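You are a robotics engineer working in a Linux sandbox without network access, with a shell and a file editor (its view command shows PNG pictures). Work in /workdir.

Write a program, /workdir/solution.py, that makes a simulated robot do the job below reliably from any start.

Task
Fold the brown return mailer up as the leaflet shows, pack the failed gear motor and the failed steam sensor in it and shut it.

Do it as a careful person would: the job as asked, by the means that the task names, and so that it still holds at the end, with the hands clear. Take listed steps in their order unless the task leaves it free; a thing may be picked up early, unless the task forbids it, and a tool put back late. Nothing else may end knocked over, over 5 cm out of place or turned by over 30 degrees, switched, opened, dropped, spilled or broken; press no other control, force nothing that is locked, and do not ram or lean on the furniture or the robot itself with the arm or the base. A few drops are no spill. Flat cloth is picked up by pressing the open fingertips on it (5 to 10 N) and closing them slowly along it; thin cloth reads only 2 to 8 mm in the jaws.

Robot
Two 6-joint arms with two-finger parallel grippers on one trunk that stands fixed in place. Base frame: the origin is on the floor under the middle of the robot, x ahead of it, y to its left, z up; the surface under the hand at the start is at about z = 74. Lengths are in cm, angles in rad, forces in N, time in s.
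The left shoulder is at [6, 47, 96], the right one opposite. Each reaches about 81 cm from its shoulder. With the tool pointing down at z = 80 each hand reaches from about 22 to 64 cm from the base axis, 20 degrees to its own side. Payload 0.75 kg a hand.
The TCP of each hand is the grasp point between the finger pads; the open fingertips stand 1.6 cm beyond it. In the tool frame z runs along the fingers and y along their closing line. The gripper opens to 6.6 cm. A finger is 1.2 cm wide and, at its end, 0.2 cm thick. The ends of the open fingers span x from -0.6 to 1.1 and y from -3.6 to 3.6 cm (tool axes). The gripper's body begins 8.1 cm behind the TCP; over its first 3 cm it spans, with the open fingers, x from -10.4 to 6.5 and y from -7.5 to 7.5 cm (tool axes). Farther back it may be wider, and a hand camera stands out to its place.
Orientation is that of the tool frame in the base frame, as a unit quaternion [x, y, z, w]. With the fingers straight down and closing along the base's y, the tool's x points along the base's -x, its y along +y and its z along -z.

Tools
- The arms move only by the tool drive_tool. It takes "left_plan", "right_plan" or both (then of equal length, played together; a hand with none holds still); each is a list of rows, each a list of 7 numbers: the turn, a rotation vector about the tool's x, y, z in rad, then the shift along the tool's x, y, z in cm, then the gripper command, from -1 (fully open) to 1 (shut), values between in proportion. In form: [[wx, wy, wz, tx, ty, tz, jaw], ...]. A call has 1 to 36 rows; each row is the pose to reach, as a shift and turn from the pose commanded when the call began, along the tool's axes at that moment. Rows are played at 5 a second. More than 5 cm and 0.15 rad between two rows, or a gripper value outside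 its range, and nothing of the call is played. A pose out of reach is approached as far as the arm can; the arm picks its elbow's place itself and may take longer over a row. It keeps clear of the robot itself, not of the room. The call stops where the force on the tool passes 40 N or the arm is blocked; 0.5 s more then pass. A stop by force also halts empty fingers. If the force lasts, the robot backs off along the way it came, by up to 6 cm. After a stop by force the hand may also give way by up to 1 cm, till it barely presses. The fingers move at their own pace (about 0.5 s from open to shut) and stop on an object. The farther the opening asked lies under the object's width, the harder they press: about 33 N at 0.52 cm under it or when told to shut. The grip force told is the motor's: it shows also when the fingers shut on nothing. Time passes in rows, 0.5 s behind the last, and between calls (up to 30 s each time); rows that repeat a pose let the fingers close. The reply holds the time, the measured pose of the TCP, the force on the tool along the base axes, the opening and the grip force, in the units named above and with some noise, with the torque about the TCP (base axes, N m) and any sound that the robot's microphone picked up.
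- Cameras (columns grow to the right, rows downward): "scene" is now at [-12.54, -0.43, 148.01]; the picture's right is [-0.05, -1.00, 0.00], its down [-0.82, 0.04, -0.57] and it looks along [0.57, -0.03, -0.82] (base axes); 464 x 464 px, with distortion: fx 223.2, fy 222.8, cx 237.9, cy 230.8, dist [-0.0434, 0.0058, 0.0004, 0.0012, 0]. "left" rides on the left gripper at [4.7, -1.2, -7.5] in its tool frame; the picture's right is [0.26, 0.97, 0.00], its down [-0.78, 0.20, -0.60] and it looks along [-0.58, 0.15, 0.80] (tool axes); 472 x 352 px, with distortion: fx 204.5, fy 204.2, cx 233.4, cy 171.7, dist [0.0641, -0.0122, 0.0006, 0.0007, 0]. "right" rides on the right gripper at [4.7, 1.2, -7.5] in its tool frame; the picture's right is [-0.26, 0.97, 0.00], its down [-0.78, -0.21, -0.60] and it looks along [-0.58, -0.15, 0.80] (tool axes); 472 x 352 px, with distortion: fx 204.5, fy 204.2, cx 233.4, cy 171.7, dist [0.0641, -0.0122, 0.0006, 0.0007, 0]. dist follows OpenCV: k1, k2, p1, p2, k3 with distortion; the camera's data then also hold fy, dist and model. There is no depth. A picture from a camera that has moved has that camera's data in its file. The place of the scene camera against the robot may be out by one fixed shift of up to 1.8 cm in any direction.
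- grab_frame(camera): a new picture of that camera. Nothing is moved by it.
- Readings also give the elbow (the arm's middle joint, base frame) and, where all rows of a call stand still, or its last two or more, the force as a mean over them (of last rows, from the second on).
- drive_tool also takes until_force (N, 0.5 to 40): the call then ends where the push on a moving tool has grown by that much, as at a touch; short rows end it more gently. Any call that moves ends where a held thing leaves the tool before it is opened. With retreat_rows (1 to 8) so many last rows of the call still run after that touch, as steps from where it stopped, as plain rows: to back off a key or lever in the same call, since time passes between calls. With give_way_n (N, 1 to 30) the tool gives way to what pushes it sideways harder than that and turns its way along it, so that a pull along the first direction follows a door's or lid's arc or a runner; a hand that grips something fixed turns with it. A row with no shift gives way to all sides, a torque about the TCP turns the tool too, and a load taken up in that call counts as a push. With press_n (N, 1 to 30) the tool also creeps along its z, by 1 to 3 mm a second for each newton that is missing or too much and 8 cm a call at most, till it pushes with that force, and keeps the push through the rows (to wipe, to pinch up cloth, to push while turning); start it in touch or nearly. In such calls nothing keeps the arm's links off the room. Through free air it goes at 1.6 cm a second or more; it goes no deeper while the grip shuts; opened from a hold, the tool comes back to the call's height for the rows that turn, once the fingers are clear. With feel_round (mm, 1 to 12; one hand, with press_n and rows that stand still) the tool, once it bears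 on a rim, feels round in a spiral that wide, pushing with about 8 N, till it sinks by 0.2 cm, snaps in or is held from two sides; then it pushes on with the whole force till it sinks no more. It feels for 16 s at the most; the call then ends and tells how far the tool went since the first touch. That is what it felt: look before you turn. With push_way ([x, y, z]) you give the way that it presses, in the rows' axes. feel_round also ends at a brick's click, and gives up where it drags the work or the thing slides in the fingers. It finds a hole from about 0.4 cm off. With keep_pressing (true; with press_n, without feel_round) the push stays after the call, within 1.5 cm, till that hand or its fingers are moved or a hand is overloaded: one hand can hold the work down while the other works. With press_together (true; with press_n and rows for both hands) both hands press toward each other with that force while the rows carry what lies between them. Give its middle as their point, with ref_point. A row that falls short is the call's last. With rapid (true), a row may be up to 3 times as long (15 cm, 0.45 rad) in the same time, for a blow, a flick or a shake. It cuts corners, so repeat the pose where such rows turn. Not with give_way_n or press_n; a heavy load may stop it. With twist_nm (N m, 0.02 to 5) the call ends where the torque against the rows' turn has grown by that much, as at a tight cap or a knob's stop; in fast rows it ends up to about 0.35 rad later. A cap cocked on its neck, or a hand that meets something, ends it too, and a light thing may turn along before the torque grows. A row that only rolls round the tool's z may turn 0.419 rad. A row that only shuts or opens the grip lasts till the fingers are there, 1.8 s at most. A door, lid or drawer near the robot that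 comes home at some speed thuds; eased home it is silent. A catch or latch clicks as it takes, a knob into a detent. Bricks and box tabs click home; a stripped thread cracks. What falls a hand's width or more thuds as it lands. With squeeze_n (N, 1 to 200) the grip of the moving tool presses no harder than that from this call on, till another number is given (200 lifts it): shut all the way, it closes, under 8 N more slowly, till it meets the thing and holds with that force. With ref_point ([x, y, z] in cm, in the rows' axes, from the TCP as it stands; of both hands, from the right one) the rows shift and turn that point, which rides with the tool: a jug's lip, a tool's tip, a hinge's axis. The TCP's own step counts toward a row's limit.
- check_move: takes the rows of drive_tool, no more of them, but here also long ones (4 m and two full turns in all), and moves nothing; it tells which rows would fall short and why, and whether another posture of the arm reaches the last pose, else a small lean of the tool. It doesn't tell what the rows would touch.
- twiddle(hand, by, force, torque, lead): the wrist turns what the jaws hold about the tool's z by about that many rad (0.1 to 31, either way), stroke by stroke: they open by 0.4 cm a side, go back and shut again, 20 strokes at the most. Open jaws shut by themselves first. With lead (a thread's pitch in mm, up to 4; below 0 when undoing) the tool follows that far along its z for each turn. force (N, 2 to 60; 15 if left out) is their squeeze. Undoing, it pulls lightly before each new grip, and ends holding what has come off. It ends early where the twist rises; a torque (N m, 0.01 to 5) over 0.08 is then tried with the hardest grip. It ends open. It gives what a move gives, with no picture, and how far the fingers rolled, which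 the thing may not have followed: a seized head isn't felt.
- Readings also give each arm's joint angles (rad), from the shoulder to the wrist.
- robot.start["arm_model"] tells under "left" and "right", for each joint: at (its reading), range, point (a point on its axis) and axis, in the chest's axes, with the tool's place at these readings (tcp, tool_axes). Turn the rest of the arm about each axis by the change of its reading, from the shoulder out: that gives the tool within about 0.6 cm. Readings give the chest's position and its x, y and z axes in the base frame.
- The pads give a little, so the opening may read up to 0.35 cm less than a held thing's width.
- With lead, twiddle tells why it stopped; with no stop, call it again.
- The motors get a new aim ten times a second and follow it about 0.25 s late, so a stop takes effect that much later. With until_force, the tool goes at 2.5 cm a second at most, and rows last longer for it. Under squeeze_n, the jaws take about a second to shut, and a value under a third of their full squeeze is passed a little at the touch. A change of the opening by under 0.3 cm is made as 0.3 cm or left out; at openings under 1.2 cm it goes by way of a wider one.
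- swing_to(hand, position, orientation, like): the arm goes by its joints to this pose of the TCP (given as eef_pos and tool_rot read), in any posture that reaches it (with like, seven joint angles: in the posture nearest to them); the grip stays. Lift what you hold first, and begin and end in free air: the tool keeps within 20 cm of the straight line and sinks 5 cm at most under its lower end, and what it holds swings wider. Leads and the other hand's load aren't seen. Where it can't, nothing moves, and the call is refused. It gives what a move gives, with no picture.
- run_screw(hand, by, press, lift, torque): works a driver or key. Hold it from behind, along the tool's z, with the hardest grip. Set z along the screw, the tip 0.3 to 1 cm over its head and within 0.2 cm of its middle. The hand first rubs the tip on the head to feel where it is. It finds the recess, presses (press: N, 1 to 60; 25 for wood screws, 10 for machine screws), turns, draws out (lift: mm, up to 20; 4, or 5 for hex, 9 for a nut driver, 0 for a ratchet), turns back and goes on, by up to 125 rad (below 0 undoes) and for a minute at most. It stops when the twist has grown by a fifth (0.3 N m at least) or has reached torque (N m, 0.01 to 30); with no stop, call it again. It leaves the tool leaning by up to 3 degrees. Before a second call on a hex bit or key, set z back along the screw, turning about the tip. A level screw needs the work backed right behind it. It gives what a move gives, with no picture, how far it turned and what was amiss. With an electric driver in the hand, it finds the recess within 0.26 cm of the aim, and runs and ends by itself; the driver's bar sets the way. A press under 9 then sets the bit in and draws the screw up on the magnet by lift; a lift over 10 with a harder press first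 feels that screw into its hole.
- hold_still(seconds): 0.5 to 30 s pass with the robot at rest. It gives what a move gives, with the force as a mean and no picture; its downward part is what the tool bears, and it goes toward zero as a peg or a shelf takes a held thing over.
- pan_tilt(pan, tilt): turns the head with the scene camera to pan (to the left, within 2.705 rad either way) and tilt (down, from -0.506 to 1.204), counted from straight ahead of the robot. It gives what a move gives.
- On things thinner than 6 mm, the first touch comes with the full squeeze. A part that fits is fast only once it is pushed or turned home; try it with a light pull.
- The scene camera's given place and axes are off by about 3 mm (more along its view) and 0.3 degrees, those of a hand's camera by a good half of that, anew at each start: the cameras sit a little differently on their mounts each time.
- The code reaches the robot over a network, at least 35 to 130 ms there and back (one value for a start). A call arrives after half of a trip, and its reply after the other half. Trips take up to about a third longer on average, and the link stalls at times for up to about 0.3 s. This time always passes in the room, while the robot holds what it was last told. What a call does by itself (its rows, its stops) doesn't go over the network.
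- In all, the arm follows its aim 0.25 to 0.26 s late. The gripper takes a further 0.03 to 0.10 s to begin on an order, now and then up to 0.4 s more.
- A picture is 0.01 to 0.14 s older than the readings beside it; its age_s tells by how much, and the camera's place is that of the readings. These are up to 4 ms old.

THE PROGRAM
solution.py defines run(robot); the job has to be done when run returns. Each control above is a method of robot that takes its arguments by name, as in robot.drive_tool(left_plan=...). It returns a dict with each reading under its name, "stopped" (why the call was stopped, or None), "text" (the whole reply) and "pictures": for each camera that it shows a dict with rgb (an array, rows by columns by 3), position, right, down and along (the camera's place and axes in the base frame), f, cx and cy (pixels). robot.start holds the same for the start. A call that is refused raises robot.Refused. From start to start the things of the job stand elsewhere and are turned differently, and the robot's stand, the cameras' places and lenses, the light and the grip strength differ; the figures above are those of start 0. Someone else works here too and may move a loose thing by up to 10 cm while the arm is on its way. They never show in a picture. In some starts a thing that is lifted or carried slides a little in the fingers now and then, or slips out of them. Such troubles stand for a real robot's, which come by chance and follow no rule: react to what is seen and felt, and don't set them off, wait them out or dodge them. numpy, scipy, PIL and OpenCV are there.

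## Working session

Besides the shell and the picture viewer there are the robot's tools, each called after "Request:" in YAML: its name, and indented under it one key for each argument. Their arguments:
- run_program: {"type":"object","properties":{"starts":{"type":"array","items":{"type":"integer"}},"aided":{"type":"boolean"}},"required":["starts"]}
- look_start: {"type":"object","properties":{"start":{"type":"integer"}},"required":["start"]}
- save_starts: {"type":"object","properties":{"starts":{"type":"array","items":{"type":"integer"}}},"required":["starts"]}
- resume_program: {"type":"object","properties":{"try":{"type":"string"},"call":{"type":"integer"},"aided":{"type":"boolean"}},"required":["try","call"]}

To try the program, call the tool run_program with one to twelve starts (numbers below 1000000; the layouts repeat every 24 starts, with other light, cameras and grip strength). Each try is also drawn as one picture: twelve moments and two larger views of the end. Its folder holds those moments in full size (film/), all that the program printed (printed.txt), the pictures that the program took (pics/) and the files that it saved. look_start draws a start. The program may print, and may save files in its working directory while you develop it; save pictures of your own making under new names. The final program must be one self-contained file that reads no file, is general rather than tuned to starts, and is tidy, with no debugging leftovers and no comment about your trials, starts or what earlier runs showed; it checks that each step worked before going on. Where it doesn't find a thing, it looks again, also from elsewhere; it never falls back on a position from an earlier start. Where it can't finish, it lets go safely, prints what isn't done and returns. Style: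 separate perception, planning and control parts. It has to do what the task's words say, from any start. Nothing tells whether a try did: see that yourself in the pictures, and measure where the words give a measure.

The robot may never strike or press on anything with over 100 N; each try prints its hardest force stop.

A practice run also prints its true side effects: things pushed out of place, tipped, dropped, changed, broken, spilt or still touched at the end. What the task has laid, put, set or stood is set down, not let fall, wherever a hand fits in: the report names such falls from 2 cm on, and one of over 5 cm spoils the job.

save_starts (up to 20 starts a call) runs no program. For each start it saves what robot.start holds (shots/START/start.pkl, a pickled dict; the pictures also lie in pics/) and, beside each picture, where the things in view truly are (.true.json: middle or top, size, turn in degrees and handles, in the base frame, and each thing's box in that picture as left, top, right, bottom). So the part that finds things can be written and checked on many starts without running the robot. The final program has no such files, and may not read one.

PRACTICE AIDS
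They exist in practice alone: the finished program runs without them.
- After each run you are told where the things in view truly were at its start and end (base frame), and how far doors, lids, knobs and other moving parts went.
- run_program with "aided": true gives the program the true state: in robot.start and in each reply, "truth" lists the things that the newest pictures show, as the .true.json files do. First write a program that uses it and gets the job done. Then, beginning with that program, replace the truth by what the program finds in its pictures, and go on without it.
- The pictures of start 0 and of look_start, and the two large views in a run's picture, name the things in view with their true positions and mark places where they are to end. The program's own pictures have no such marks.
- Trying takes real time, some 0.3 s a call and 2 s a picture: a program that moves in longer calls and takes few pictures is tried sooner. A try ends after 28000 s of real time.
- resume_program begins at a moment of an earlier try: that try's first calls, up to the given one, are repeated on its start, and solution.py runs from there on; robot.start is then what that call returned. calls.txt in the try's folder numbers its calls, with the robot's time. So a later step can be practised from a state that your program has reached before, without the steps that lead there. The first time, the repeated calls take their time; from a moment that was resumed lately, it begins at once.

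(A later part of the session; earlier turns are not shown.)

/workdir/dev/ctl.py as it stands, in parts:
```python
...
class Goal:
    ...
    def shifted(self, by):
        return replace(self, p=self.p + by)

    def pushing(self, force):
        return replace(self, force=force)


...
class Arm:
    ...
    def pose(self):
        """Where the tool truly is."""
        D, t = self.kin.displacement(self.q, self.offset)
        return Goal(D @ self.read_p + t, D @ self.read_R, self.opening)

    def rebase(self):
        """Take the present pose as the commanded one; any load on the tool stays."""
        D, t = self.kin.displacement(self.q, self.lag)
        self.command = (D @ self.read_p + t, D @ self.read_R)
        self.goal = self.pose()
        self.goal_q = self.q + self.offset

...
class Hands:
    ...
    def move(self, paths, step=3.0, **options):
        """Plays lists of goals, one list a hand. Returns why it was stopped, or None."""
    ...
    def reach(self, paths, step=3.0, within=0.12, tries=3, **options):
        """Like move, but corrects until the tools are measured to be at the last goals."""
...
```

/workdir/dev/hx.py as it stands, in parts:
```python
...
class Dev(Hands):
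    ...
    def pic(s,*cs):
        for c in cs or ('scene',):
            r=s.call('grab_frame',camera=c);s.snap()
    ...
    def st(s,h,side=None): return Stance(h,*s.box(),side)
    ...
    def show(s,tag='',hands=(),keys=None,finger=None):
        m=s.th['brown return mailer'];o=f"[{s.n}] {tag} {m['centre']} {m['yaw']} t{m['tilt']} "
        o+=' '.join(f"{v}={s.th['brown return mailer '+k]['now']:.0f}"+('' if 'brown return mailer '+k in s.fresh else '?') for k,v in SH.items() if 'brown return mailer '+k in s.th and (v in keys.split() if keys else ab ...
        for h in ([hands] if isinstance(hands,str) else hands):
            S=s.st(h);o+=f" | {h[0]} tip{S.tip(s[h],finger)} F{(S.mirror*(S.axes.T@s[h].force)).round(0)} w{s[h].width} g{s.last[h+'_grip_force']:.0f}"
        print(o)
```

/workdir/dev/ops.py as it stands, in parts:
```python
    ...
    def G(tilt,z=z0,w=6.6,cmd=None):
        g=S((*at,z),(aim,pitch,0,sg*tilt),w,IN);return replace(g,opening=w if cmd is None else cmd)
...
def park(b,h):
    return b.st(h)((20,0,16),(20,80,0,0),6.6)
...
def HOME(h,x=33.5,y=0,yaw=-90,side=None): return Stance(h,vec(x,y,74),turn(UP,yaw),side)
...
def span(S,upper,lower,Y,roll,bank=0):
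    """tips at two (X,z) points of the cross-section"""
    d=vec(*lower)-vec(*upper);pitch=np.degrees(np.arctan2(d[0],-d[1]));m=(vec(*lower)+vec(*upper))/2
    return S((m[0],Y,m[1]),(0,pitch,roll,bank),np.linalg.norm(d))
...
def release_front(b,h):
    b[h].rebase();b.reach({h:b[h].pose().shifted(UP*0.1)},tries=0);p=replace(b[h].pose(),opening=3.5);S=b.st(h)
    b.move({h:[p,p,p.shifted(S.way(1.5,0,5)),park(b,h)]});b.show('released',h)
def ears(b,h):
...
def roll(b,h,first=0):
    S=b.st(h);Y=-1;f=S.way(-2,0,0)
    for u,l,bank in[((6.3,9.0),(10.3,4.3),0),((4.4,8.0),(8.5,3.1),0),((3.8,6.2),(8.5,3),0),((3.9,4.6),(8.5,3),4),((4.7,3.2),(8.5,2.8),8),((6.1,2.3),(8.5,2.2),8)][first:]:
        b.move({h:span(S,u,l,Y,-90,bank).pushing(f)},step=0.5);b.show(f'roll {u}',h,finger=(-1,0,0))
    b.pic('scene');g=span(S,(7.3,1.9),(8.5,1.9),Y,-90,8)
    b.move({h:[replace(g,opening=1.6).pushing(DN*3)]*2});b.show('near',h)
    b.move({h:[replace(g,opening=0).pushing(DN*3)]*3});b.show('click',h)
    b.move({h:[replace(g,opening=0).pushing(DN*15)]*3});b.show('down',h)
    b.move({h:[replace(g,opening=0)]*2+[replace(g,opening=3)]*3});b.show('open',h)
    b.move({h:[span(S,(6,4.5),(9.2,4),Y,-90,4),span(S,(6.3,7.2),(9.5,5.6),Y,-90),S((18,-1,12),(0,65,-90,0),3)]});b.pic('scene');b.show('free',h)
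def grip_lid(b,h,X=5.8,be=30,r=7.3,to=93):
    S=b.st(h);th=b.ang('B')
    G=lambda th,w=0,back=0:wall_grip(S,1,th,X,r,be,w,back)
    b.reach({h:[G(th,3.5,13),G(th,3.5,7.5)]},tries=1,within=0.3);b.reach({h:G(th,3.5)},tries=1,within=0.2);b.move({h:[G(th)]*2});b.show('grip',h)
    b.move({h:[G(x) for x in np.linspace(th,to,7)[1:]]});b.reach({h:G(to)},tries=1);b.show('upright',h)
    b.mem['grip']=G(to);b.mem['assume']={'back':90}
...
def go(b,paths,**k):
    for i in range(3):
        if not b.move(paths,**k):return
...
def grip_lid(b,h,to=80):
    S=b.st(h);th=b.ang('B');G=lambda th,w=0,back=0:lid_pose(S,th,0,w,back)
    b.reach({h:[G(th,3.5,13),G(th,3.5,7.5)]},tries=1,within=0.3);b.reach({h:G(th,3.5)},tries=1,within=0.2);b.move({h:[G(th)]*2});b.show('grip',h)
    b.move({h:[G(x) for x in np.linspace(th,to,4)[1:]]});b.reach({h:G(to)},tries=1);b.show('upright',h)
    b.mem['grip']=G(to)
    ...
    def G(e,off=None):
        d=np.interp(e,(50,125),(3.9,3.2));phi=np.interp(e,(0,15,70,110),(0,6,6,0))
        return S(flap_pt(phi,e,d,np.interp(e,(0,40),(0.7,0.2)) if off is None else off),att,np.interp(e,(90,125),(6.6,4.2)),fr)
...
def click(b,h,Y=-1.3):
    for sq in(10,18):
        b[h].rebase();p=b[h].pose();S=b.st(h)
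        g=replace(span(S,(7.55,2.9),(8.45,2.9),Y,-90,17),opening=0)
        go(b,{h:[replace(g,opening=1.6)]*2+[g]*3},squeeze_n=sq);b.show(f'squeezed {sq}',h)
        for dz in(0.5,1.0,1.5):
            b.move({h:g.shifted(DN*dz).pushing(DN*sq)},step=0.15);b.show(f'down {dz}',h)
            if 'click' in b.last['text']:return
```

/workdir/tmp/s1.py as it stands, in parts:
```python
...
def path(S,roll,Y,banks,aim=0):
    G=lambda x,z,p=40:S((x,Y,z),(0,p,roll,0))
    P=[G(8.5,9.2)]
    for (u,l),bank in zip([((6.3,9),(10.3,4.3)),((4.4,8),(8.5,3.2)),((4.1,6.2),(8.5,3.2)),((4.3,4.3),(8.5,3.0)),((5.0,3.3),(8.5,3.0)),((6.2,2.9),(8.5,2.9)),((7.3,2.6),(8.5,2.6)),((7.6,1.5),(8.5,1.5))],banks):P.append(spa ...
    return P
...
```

```bash
cd /workdir; cat >> dev/ops.py <<'EOF'
def raise_side(b,h,Y=-1,lift=3.5):
    o=OTHER[h];S=b.st(h);G=lambda x,z,p=40:S((x,Y,z),(0,p,-90,0));g=b.mem['grip']
    b.move({h:G(23,6,46),o:g.shifted(UP*lift)});b.reach({o:g.shifted(UP*lift)},tries=1);b.show('lifted',o)
    b.reach({h:G(22,1.4,46)},tries=1);b.move({h:G(19.0,1.3,46)},step=0.5);b.show('under',h)
    b.move({h:G(18.3,2.6,42),o:g},step=0.5);b.move({o:g.pushing(DN*10)});b.show('down',o)
    b.move({h:[G(x,z) for x,z in((17.2,4.5),(14.8,7.2),(11.8,8.8),(8.5,9.2))]},step=1);b.show(f'up',h)
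def roll(b,h,Y=-1.1):
    S=b.st(h);f=S.way(-2,0,0)
    for u,l,bank in[((6.3,9),(10.3,4.3),0),((4.4,8),(8.5,3.2),0),((4.1,6.0),(8.5,3.2),7),((4.3,4.2),(8.5,3.0),15),((5.0,3.2),(8.5,3.0),19),((6.2,3.0),(8.5,3.0),19),((6.9,3.0),(8.5,3.0),19)]:
        go(b,{h:span(S,u,l,Y,-90,bank).pushing(f)},step=0.5);b.show(f'roll {u}',h,finger=(-1,0,0))
    g=replace(span(S,(7.55,3.0),(8.45,3.0),Y,-90,19),opening=0);z=g.R[:,2]
    for sq in(12,20):
        go(b,{h:[g]*3},squeeze_n=sq);b.show(f'squeezed {sq}',h)
        for dz in(0.5,1.0,1.4):
            if 'click' in b.last['text']:return
            b.move({h:g.shifted(z*dz).pushing(z*sq)},step=0.15);b.show(f'down {dz}',h)
        if 'click' in b.last['text']:return
        go(b,{h:[replace(b[h].goal,opening=1.6,force=0*z)]*2+[replace(g,opening=1.6)]})
def side_wall(b,h):
    raise_side(b,h);roll(b,h);leave_wall(b,h)
def leave_wall(b,h):
    b[h].rebase();p=replace(b[h].pose(),opening=2.2);S=b.st(h)
    go(b,{h:[p,p]},squeeze_n=200);b.move({h:[p.shifted(-6*p.R[:,2]),park(b,h)]});b.show('free',h)
def release(b,h):
    g=b.mem['grip'];b.move({h:g});b[h].rebase();p=replace(b[h].pose(),opening=3)
    b.move({h:[p,p,p.shifted(-8*p.R[:,2]+UP*1),p.shifted(-8*p.R[:,2]+b.st(h).way(4,0,4)),park(b,h)]});b.show('released',h)
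EOF
cat > solution.py <<'EOF'
import sys; sys.path.insert(0,'/workdir/dev')
from ops import *
def run(robot):
    b=Dev(robot,23);b.mem['assume']={}
    roll(b,R_);leave_wall(b,R_);release(b,L);grip_lid(b,R_,85,HOME(R_,39,0,-102));side_wall(b,L);release(b,R_);b.pic('scene',L,R_)
EOF
W= dev/pre 070 135
```

```text
time 323.40000000000015
```

Request:
resume_program:
  try: "070_start23"
  call: 135
  aided: true

```text
start 23: the program ran to its end; ended at 339 s after 60 calls; force stops 0; side effects: none; picture: runs/072_start23/film.png
truly, at the start (base frame, cm): brown return mailer middle [35.1, -1.9, 74.1], turned -82.0 degrees; failed gear motor middle [39.5, 29.3, 74.9], turned -104.0 degrees; brown return mailer inside top [35.5, -1.9, 74.3], turned -82.0 degrees; failed steam sensor middle [30.6, -28.9, 74.9], turned -89.0 degrees; brown return mailer right inner wall middle [37.6, -19.4, 74.1], turned to -0.0 degrees (shut 90.0, open 0.0); brown return mailer right wall top middle [37.2, -16.2, 74.1], turned to -0.0 degrees (shut 90.0, open 0.0); brown return mailer right outer wall middle [36.7, -13.0, 74.1], turned to -0.0 degrees (shut 90.0, open 0.0); brown return mailer right front ear middle [29.0, -13.0, 74.1], turned to -0.0 degrees (shut 90.0, open 0.0); brown return mailer right back ear middle [44.1, -10.8, 74.1], turned to 0.0 degrees (shut 90.0, open 0.0); brown return mailer left inner wall middle [32.6, 15.5, 74.1], turned to -0.0 degrees (shut 90.0, open 0.0); brown return mailer left wall top middle [33.0, 12.4, 74.1], turned to -0.0 degrees (shut 90.0, open 0.0); brown return mailer left outer wall middle [33.5, 9.2, 74.1], turned to -0.0 degrees (shut 90.0, open 0.0); brown return mailer left front ear middle [26.1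, 7.0, 74.1], turned to -0.0 degrees (shut 90.0, open 0.0); brown return mailer left back ear middle [41.2, 9.2, 74.1], turned to 0.0 degrees (shut 90.0, open 0.0); brown return mailer right lid wing middle [51.7, -8.9, 74.1], turned to 0.0 degrees (shut 90.0, open 0.0); brown return mailer front wall middle [27.4, -3.0, 74.1], turned to 0.0 degrees (shut 90.0, open 0.0)
truly, at the end (base frame, cm): brown return mailer middle [39.0, 0.3, 74.1], turned -108.0 degrees; failed gear motor middle [41.3, 23.8, 74.9], turned -110.0 degrees; brown return mailer inside top [39.4, 0.2, 74.3], turned -108.0 degrees; failed steam sensor middle [30.1, -29.6, 74.9], turned -84.0 degrees; brown return mailer left lid wing middle [46.8, 7.6, 84.7], turned to -0.5 degrees (shut 90.0, open 0.0); brown return mailer left wall top middle [41.5, 8.0, 80.0], turned to 81.0 degrees (shut 90.0, open 0.0); brown return mailer left outer wall middle [41.6, 8.3, 77.1], turned to 89.6 degrees (shut 90.0, open 0.0); brown return mailer left inner wall middle [41.3, 7.6, 77.2], turned to 98.2 degrees (shut 90.0, open 0.0); brown return mailer right lid wing middle [41.1, -10.1, 84.7], turned to -1.5 degrees (shut 90.0, open 0.0); brown return mailer left back ear middle [44.1, 7.1, 76.9], turned to 89.4 degrees (shut 90.0, open 0.0); brown return mailer right wall top middle [36.6, -7.3, 80.0], turned to 80.4 degrees (shut 90.0, open 0.0); brown return mailer lid middle [43.9, -1.2, 84.7], turned to -1.0 degrees (shut 90.0, open 0.0); brown return mailer tuck flap middle [44.2, -1.3, 91.9], turned to -1.1 degrees (shut 90.0, open 0.0); brown return mailer front wall middle [34.3, 1.9, 77.0], turned to 89.2 degrees (shut 90.0, open 0.0); brown return mailer right outer wall middle [36.5, -7.6,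 77.1], turned to 89.6 degrees (shut 90.0, open 0.0); brown return mailer right inner wall middle [36.7, -6.9, 77.2], turned to 98.8 degrees (shut 90.0, open 0.0)
truly, parts that move: brown return mailer right inner wall turns from 90 (shut) to 0 (open) degrees: -0 at the start, -0 to 109.6 on the way, 98.8 at the end; brown return mailer right wall top turns from 90 (shut) to 0 (open) degrees: -0 at the start, -0.1 to 95.5 on the way, 80.4 at the end; brown return mailer right outer wall turns from 90 (shut) to 0 (open) degrees: -0 at the start, -0 to 90.5 on the way, 89.6 at the end; brown return mailer right front ear turns from 90 (shut) to 0 (open) degrees: -0 at the start, -0 to 90.5 on the way, 89.4 at the end; brown return mailer right back ear turns from 90 (shut) to 0 (open) degrees: 0 at the start, 0 to 90.6 on the way, 89.4 at the end; brown return mailer left inner wall turns from 90 (shut) to 0 (open) degrees: -0 at the start, -0 to 109.7 on the way, 98.2 at the end; brown return mailer left wall top turns from 90 (shut) to 0 (open) degrees: -0 at the start, -0 to 99.4 on the way, 81 at the end; brown return mailer left outer wall turns from 90 (shut) to 0 (open) degrees: -0 at the start, -0 to 90.5 on the way, 89.6 at the end
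```

```bash
cd /workdir; dev/lg | sed 's/ l[fb]e=[0-9]*?*//g; s/ r[fb]e=[0-9]*?*//g'
```

```text
/workdir/runs/072_start23
snap (247.0, (42.91, 8.2, 81.17), (40.15, -9.88, 84.46)) (247.0, (42.92, 8.2, 81.16), (40.14, -9.88, 84.46)) 135
[136] roll (6.3, 9) [39.4, 0.6, 74.2] -81.0 t0 F=84? B=87 L=-2 ro=90 rt=28 ri=13 | r tip[ 5.86 -1.07  9.13] F[ 4. -6.  6.] w6.22 g0
[137] roll (4.4, 8) [39.4, 0.6, 74.2] -81.0 t0 F=84 B=87 L=-2 ro=90 rt=56 ri=11 | r tip[ 4.28 -0.95  7.94] F[ 6. -7.  4.] w6.22 g1
[138] roll (4.1, 6.0) [39.4, 0.6, 74.1] -81.0 t0 F=84 B=87 L=-2 ro=90 rt=88 ri=10 | r tip[ 3.94 -1.12  5.79] F[ 2. -0. -2.] w5.22 g1
[139] roll (4.3, 4.2) [39.4, 0.6, 74.1] -81.0 t0 F=84 B=87 L=-2 ro=90 rt=93 ri=31 | r tip[ 4.22 -1.11  4.19] F[ 4. -3.  6.] w4.22 g3
  !! 140 ['stopped in row 2 (right hand): the held thing left the tool; the commanded pose is now the measured one']
[141] roll (5.0, 3.2) [39.3, 0.7, 74.2] -81.0 t0 F=84 B=85 ro=90 rt=94 ri=48 | r tip[ 4.94 -0.94  3.18] F[-3.  5. -3.] w3.44 g2
[142] roll (6.2, 3.0) [39.1, 0.7, 74.3] -82.0 t1 F=85 B=85 ro=90 rt=96 ri=64 | r tip[ 6.16 -0.77  3.16] F[ 7. -4.  2.] w2.15 g3
[143] roll (6.9, 3.0) [39.2, 0.8, 74.2] -82.0 t0 F=85 B=84 ro=89 rt=90 ri=72 | r tip[ 6.47 -0.8   3.13] F[-6.  6. -1.] w1.89 g20
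[144] squeezed 12 [39.1, 0.6, 74.2] -81.0 t0 F=85 B=84 ro=89 rt=91 ri=73 | r tip[ 7.48 -0.9   3.11] F[-6.  3. -2.] w1.85 g13
[145] down 0.5 [39.2, 0.6, 74.2] -81.0 t0 F=85 B=85 ro=89 rt=91 ri=73 | r tip[ 7.48 -0.77  2.96] F[  6. -11.  22.] w1.89 g14
[146] down 1.0 [39.2, 0.6, 74.1] -80.0 t0 F=85 B=85 ro=89 rt=91 ri=73 | r tip[ 7.41 -0.71  2.58] F[  5. -11.  23.] w2.0 g13
[147] down 1.4 [39.2, 0.6, 74.1] -80.0 t0 F=85 B=85 ro=89 rt=90 ri=74 | r tip[ 7.32 -0.5   2.21] F[  3. -11.  23.] w2.11 g13
[149] squeezed 20 [38.6, 0.2, 74.3] -81.0 t1 F=85 B=83 L=2 ro=90 rt=70 ri=110 | r tip[ 7.88 -0.4   2.59] F[-7.  7. -3.] w0.85 g18
  !! 150 ['heard: click']
[150] down 0.5 [38.8, 0.2, 74.2] -80.0 t0 F=85 B=84 L=1 ro=90 rt=80 ri=100 | r tip[ 7.89 -0.44  2.17] F[  2. -11.  21.] w0.85 g18
  !! 152 ['stopped in row 13 (left hand): the arm was blocked; the commanded pose is now the measured one']
[152] free [35.1, -7.0, 79.6] -77.0 t17 F=88? B=88 lo=2 ro=90 rt=79 ri=100 lw=-1 rw=-2 | r tip[ 6.77  1.98 12.99] F[-3.  2. -0.] w6.59 g0
[154] released [38.1, -0.9, 74.1] -78.0 t0 F=88 B=88? lo=14? lt=1 li=1 ro=90 rt=80 ri=100 lw=-2 rw=-1 | l tip[19.4  -0.35 15.3 ] F[ 6. -3. -0.] w6.59 g0
[158] grip [38.1, -0.9, 74.2] -78.0 t0 F=88 B=89 lo=14? lt=1? li=1? ro=90 rt=80 ri=100 lw=-2 rw=-1 | r tip[5.57 5.14 6.76] F[ 2. -5.  2.] w0.18 g33
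[163] upright [39.3, 0.1, 74.4] -103.0 t3 F=88 B=89 lo=14? lt=1? li=1? ro=90 rt=80 ri=100 lw=-2 rw=-1 | r tip[5.65 5.28 6.69] F[ 3. -2. 16.] w0.18 g33
[166] lifted [39.7, 0.4, 78.4] -104.0 t2 F=88? B=89 L=-2 lt=1 li=1 ro=90 rt=80 ri=100 lw=-2? rw=-1 | r tip[ 5.91  5.14 10.62] F[ 4. -2. -1.] w0.18 g34
[169] under [39.8, 0.3, 78.4] -104.0 t2 F=88? B=89 L=-2 lt=1 li=1 ro=90 rt=80 ri=100 lw=-2? rw=-1 | l tip[18.94 -1.67  1.07] F[ 1. -3.  3.] w0.0 g26
[171] down [39.7, 0.4, 74.6] -103.0 t3 F=88? B=89 lo=13 lt=7 li=7 ro=90 rt=80 ri=100 lw=-2? rw=-1 | r tip[5.89 5.25 6.8 ] F[-1.  0.  9.] w0.18 g33
[172] up [39.7, 0.3, 74.6] -103.0 t3 F=88? B=89? lo=84 lt=4 li=3 ro=90 rt=80 ri=100 lw=-1 rw=-1 | l tip[ 8.7  -1.39  8.56] F[ 4. -6.  2.] w0.0 g25
[173] roll (6.3, 9) [39.7, 0.3, 74.4] -103.0 t1 F=88? B=89? L=-1 lo=90 lt=29 li=12 ro=90 rt=80 ri=100 lw=-1 rw=-1 | l tip[ 6.35 -1.13  8.75] F[ 4. -6.  4.] w6.14 g0
[174] roll (4.4, 8) [39.6, 0.3, 74.3] -102.0 t1 F=88? B=89? L=-2 lo=90 lt=63 li=10 ro=90 rt=80 ri=100 lw=-1 rw=-1 | l tip[ 4.54 -1.09  7.59] F[ 5. -5.  4.] w6.14 g0
[175] roll (4.1, 6.0) [39.6, 0.3, 74.2] -102.0 t1 F=89 B=89? L=-2 lo=90 lt=97 li=9 ro=90 rt=80 ri=100 lw=-1? rw=-1 | l tip[ 4.02 -1.48  5.36] F[-0.  3. -3.] w5.03 g2
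[176] roll (4.3, 4.2) [39.6, 0.2, 74.2] -103.0 t0 F=89 B=89? L=-2 lo=90 lt=99 li=26 ro=90 rt=80 ri=100 lw=-1? rw=-1 | l tip[ 4.05 -1.56  3.85] F[ 2. -2. -1.] w4.51 g1
[177] roll (5.0, 3.2) [39.7, 0.1, 74.2] -103.0 t0 F=89 B=89? L=-2 lo=90 lt=99 li=45 ro=90 rt=80 ri=100 lw=-1? rw=-1 | l tip[ 5.06 -1.43  2.93] F[ 5. -5.  3.] w3.33 g1
[178] roll (6.2, 3.0) [39.7, 0.1, 74.1] -102.0 t0 F=89 B=89? L=-2 lo=90 lt=99 li=59 ro=90 rt=80 ri=100 lw=-1? rw=-1 | l tip[ 6.04 -1.23  2.69] F[ 5. -4.  3.] w2.29 g5
[179] roll (6.9, 3.0) [39.7, 0.1, 74.1] -102.0 t0 F=89 B=89? L=-2 lo=89 lt=84 li=82 ro=90 rt=80 ri=100 lw=-1? rw=-1 | l tip[ 6.58 -1.22  2.74] F[-6.  6.  1.] w1.78 g16
[180] squeezed 12 [39.7, 0.1, 74.1] -102.0 t0 F=89 B=89? L=-2 lo=89 lt=82 li=86 ro=90 rt=80 ri=100 lw=-1? rw=-1 | l tip[ 7.54 -1.22  2.73] F[-9.  7. -4.] w1.7 g10
[181] down 0.5 [39.7, 0.1, 74.1] -102.0 t0 F=89 B=89? L=-2 lo=89 lt=81 li=87 ro=90 rt=80 ri=100 lw=-1? rw=-1 | l tip[ 7.53 -1.11  2.53] F[-1. -7. 21.] w1.74 g12
[182] down 1.0 [39.7, 0.1, 74.1] -102.0 t0 F=89 B=89? L=-2 lo=89 lt=81 li=87 ro=90 rt=80 ri=100 lw=-1? rw=-1 | l tip[ 7.48 -1.    2.21] F[ 1. -9. 22.] w1.81 g13
[183] down 1.4 [39.7, 0.1, 74.1] -102.0 t0 F=89 B=89? L=-2 lo=89 lt=79 li=90 ro=90 rt=80 ri=100 lw=-1? rw=-1 | l tip[ 7.48 -0.8   1.75] F[ 0. -9. 22.] w1.81 g13
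  !! 184 ['stopped in row 3 (left hand): the held thing left the tool; the commanded pose is now the measured one']
[186] squeezed 20 [39.1, 0.6, 74.6] -103.0 t4 F=89? B=89 lo=90 lt=70 li=110 ro=90 rt=80 ri=100 lw=-1? rw=-1 | l tip[ 7.95 -0.85  2.42] F[-5.  5.  0.] w0.85 g21
[187] down 0.5 [39.3, 0.6, 74.2] -103.0 t0 F=89? B=89 L=-3 lo=90 lt=74 li=107 ro=90 rt=80 ri=100 lw=-1? rw=-1 | l tip[ 7.95 -0.89  1.84] F[  6. -16.  23.] w0.85 g21
  !! 188 ['heard: click']
[188] down 1.0 [39.3, 0.6, 74.2] -103.0 t0 F=89? B=89 L=-3 lo=90 lt=81 li=100 ro=90 rt=80 ri=100 lw=-1? rw=-1 | l tip[ 7.94 -0.82  1.66] F[  7. -18.  27.] w0.85 g22
  !! 190 ['stopped in row 14 (left hand): the arm was blocked; the commanded pose is now the measured one']
[190] free [35.8, 7.2, 79.6] -108.0 t17 F=89? B=88? L=2 lo=90 lt=81 li=98 ro=90 rt=80 ri=99 lw=-7 rw=-2 | l tip[ 6.74  1.93 12.53] F[-3.  2.  1.] w6.59 g1
[192] released [39.0, 0.3, 74.1] -108.0 t0 F=89 B=89? T=-1 lo=90 lt=81 li=98 ro=90 rt=80 ri=99? rw=-2 | r tip[18.46  0.55 15.57] F[ 6. -3. -0.] w6.59 g0
```

```bash
cd /workdir; ls; ls dev; wc -l dev/*.py; cat dev/ctl.py
```

```text
dev
pics
runs
shots
solution.py
start0
tmp
__pycache__
clr.py
ctl.py
dry.py
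fit0.py
fit1.py
fit2.py
hx.py
ik.py
lg
lg2
lib.py
model.py
mont.py
ops.py
pre
rect.py
sn.py
srch.py
   29 dev/clr.py
  292 dev/ctl.py
   62 dev/dry.py
   54 dev/fit0.py
   63 dev/fit1.py
   22 dev/fit2.py
   90 dev/hx.py
   15 dev/ik.py
  198 dev/lib.py
   45 dev/model.py
   21 dev/mont.py
  524 dev/ops.py
   18 dev/rect.py
    6 dev/sn.py
   17 dev/srch.py
 1456 total
from dataclasses import dataclass, field, replace

import numpy as np
from scipy.spatial.transform import Rotation

LEFT, RIGHT = "left", "right"
SIDE = {LEFT: -1, RIGHT: 1}
OTHER = {LEFT: RIGHT, RIGHT: LEFT}
FULL_OPENING = 6.6
TIP_AHEAD = 1.6
UP = np.array([0.0, 0.0, 1.0])


class Trouble(Exception):
    """A step cannot be carried out."""


def vec(*values):
    return np.array(values, float)


def unit(v):
    return np.asarray(v, float) / np.linalg.norm(v)


def turn(axis, degrees):
    return Rotation.from_rotvec(unit(axis) * np.radians(degrees)).as_matrix()


def rotvec(matrix):
    return Rotation.from_matrix(matrix).as_rotvec()


def from_rotvec(v):
    angle = np.linalg.norm(v)
    if angle < 1e-12:
        return np.eye(3)
    x, y, z = v / angle
    k = np.array([[0, -z, y], [z, 0, -x], [-y, x, 0]])
    return np.eye(3) + np.sin(angle) * k + (1 - np.cos(angle)) * k @ k


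@dataclass
class Goal:
    """A pose of the TCP in the base frame, the opening of the jaws, and the force that the tool exerts there."""
    p: np.ndarray
    R: np.ndarray
    opening: float
    force: np.ndarray = field(default_factory=lambda: np.zeros(3))

    def shifted(self, by):
        return replace(self, p=self.p + by)

    def pushing(self, force):
        return replace(self, force=force)


class Kinematics:
    """The six moving joints of one arm."""
    JOINTS = [0, 1, 3, 4, 5, 6]

    def __init__(self, model, chest):
        self.home = np.array(model["at"])[self.JOINTS]
        self.range = np.array(model["range"])[self.JOINTS]
        self.points = np.array(model["point"])[self.JOINTS] + chest
        self.axes = np.array([unit(model["axis"][j]) for j in self.JOINTS])
        self.tcp = np.array(model["tcp"]) + chest
        self.tool = Rotation.from_matrix(np.array(model["tool_axes"]).T).as_matrix()

    def chain(self, q):
        """The pose of the TCP and its Jacobian."""
        R, t, points, axes = np.eye(3), np.zeros(3), [], []
        for point, axis, angle in zip(self.points, self.axes, q - self.home):
            points.append(R @ point + t)
            axes.append(R @ axis)
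            R = R @ from_rotvec(axis * angle)
            t = points[-1] - R @ point
        p = R @ self.tcp + t
        return p, R @ self.tool, np.vstack([np.cross(axes, p - points).T, np.transpose(axes)])

    def solve(self, p, R, q):
        """Joint angles near q for a pose, and by how much they miss it."""
        weight = vec(1, 1, 1, 20, 20, 20)
        for _ in range(60):
            p0, R0, J = self.chain(q)
            miss = weight * np.r_[p - p0, rotvec(R @ R0.T)]
            if np.linalg.norm(miss) < 0.01:
                break
            J = weight[:, None] * J
            step = np.linalg.solve(J.T @ J + 0.5 * np.eye(6), J.T @ miss)
            q = np.clip(q + step * min(1, 0.3 / np.abs(step).max()), *self.range.T)
        return q, np.linalg.norm(miss)

    def posture(self, goal, flipped):
        """Joint angles for a pose, with the elbow up and the wrist bent the usual way or flipped."""
        heading = np.arctan2(*(goal.p - self.points[0])[1::-1])
        for twist in (0, -1.5, 1.5):
            for roll in (0, -2, 2):
                q, miss = self.solve(goal.p, goal.R, vec(heading, 0.5, 1.5, twist, -1 if flipped else 1, roll))
                if miss < 0.1 and (q[4] < 0) == flipped:
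                    return q
        raise Trouble(f"no posture of the arm reaches {goal.p.round(1)}")

    def displacement(self, q, change):
        """The rigid motion (turn, shift) of the tool when the joints change."""
        (p0, R0, _), (p1, R1, _) = self.chain(q), self.chain(q + change)
        D = R1 @ R0.T
        return D, p1 - D @ p0


class Arm:
    """One arm: its readings, its calibration, and what it was last told."""
    FRICTION_LAG = vec(1.5, 11, 7.5, 2, 4, 1) * 1e-3
    STIFFNESS = vec(60, 240, 210, 30, 100, 15) * 100

    def __init__(self, name, start):
        self.name = name
        self.kin = Kinematics(start["arm_model"][name], np.round(start["chest position"], 1))
        self.offset = np.zeros(6)
        self.mount = np.zeros(6)
        self.read(start)
        self.opening = self.width
        self.lag = np.zeros(6)
        self.rebase()

    def read(self, reply):
        self.q = np.array(reply[self.name + "_joint angles"])[Kinematics.JOINTS]
        self.read_p = np.array(reply[self.name + "_eef_pos"])
        self.read_R = Rotation.from_quat(reply[self.name + "_tool_rot"]).as_matrix()
        self.width = reply[self.name + "_gripper_width"]
        self.force = np.array(reply[self.name + "_force"])

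    def pose(self):
        """Where the tool truly is."""
        D, t = self.kin.displacement(self.q, self.offset)
        return Goal(D @ self.read_p + t, D @ self.read_R, self.opening)

    def rebase(self):
        """Take the present pose as the commanded one; any load on the tool stays."""
        D, t = self.kin.displacement(self.q, self.lag)
        self.command = (D @ self.read_p + t, D @ self.read_R)
        self.goal = self.pose()
        self.goal_q = self.q + self.offset

    def command_for(self, goal):
        """The pose to command so that the tool truly comes to rest at the goal."""
        q, miss = self.kin.solve(goal.p, goal.R, self.goal_q)
        if miss > 0.5:
            raise Trouble(f"the {self.name} hand cannot reach {goal.p.round(1)}")
        self.lag = np.clip(self.lag + 3 * (q - self.goal_q), -self.FRICTION_LAG, self.FRICTION_LAG)
        self.goal, self.goal_q = goal, q
        give = self.kin.chain(q)[2][:3].T @ goal.force / self.STIFFNESS
        D, t = self.kin.displacement(q, self.lag + give - self.offset)
        return D @ goal.p + t, D @ goal.R


def jaw_command(opening):
    return float(np.clip(1 - 2 * opening / FULL_OPENING, -1, 1))


def between(a, b, share):
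    return Goal(a.p + (b.p - a.p) * share, a.R @ from_rotvec(rotvec(a.R.T @ b.R) * share),
                a.opening + (b.opening - a.opening) * share, a.force + (b.force - a.force) * share)


class Hands:
    """Moves the two tools through true poses."""

    def __init__(self, robot):
        self.robot = robot
        self.arms = {name: Arm(name, robot.start) for name in SIDE}

    def __getitem__(self, name):
        return self.arms[name]

    def call(self, tool, **arguments):
        reply = getattr(self.robot, tool)(**arguments)
        for arm in self.arms.values():
            if arm.name + "_eef_pos" in reply:
                arm.read(reply)
            if reply.get("stopped") or any(key.startswith(arm.name + " hand out of reach") for key in reply):
                arm.lag = np.zeros(6)
                arm.rebase()
        return reply

    def move(self, paths, step=3.0, **options):
        """Plays lists of goals, one list a hand. Returns why it was stopped, or None."""
        paths = {name: [path] if isinstance(path, Goal) else path for name, path in paths.items()}
        rows = {name: [] for name in paths}
        for i in range(max(map(len, paths.values()))):
            legs = {name: (self[name].goal, path[min(i, len(path) - 1)]) for name, path in paths.items()}
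            count = int(max(max(np.linalg.norm(b.p - a.p) / step, np.linalg.norm(rotvec(a.R.T @ b.R)) / 0.12)
                            for a, b in legs.values())) + 1
            for name, (a, b) in legs.items():
                goals = [between(a, b, k / count) for k in range(1, count + 1)]
                rows[name] += [(*self[name].command_for(goal), goal.opening) for goal in goals]
        for first in range(0, len(rows[name]), 36):
            plans = {}
            for name in paths:
                arm, part = self[name], rows[name][first:first + 36]
                p0, R0 = arm.command
                plans[name + "_plan"] = [[*map(float, rotvec(R0.T @ R)), *map(float, R0.T @ (p - p0)),
                                          jaw_command(opening)] for p, R, opening in part]
                arm.command, arm.opening = part[-1][:2], part[-1][2]
            stopped = self.call("drive_tool", **plans, **options)["stopped"]
            if stopped:
                return stopped
        return None

    def reach(self, paths, step=3.0, within=0.12, tries=3, **options):
        """Like move, but corrects until the tools are measured to be at the last goals."""
        paths = {name: [path] if isinstance(path, Goal) else path for name, path in paths.items()}
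        for _ in range(1 + tries):
            for name in paths:
                self[name].rebase()
            stopped = self.move(paths, step, **options)
            paths = {name: path[-1:] for name, path in paths.items() if self.miss(name, path[-1]) > within}
            if stopped or not paths:
                break
        return stopped

    def miss(self, name, goal):
        pose = self[name].pose()
        return max(np.linalg.norm(pose.p - goal.p), 4 * np.linalg.norm(rotvec(pose.R.T @ goal.R)))

    def press(self, name, way, newtons, rows=8, shift=(0, 0, 0), path=None, **options):
        """Pushes along a direction with a force, and meanwhile shifts or moves as a path does from its start."""
        arm = self[name]
        here, q = arm.pose(), arm.q
        path = path or [here.shifted(np.asarray(shift) * k / rows) for k in range(rows + 1)]
        plan = [[*map(float, rotvec(here.R.T @ goal.R @ path[0].R.T @ here.R)),
                 *map(float, here.R.T @ (goal.p - path[0].p)), jaw_command(goal.opening)] for goal in path[1:]]
        arm.opening = path[-1].opening
        reply = self.call("drive_tool", **{name + "_plan": plan}, push_way=list(map(float, here.R.T @ unit(way))),
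                          press_n=newtons, **options)
        arm.lag = np.clip(arm.lag + 3 * (arm.q - q), -arm.FRICTION_LAG, arm.FRICTION_LAG)
        arm.rebase()
        return reply["stopped"]

    def swing(self, name, goal, flipped):
        """Goes to a pose by the joints, with the wrist bent the usual way or flipped."""
        arm = self[name]
        q = arm.kin.posture(goal, flipped)
        p, R, _ = arm.kin.chain(q)
        D, t = arm.kin.displacement(q, -arm.offset)
        reply = self.call("swing_to", hand=name, position=list(map(float, D @ goal.p + t)),
                          orientation=list(map(float, Rotation.from_matrix(D @ goal.R).as_quat())),
                          like=list(map(float, np.insert(q - arm.offset, 2, 0))))
        arm.lag = np.zeros(6)
        arm.rebase()
        return reply["stopped"]

    def wait(self, seconds):
        self.call("hold_still", seconds=seconds)


def attitude(aim, pitch, roll, bank):
    """Tool axes: aim from +X towards +Y, pitch below level, roll about the fingers, bank about the aim."""
    return turn(UP, aim) @ turn([1, 0, 0], bank) @ turn([0, 1, 0], 90 + pitch) @ turn(UP, roll)


class Stance:
    """Poses of one hand in the frame of the box. With side -1, X is mirrored.

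    The attitude is always given as seen by the hand: aim 0 points across to the other arm's side,
    aim 90 points from the front of the box to its back.
    """

    def __init__(self, hand, origin, axes, side=None):
        self.hand, self.origin, self.axes = hand, origin, axes
        self.mirror = vec(SIDE[hand] if side is None else side, 1, 1)

    def way(self, *v):
        return self.axes @ (self.mirror * v)

    def orientation(self, aim, pitch, roll=0, bank=0):
        if self.hand == RIGHT:
            aim, roll, bank = 180 - aim, -roll, -bank
        return self.axes @ attitude(aim, pitch, roll, bank)

    def tip_offset(self, R, opening, finger):
        """From the TCP to the fingertip that lies farthest along `finger` (None: between the tips)."""
        sign = 0 if finger is None else np.sign(R[:, 1] @ self.way(*finger))
        return R @ vec(0, sign * opening / 2, TIP_AHEAD)

    def __call__(self, tip, pose, opening=0.0, finger=None):
        R = self.orientation(*pose)
        return Goal(self.origin + self.way(*tip) - self.tip_offset(R, opening, finger), R, opening)

    def tip(self, arm, finger=None):
        pose = arm.pose()
        return self.mirror * (self.axes.T @ (pose.p + self.tip_offset(pose.R, arm.width, finger) - self.origin))
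```

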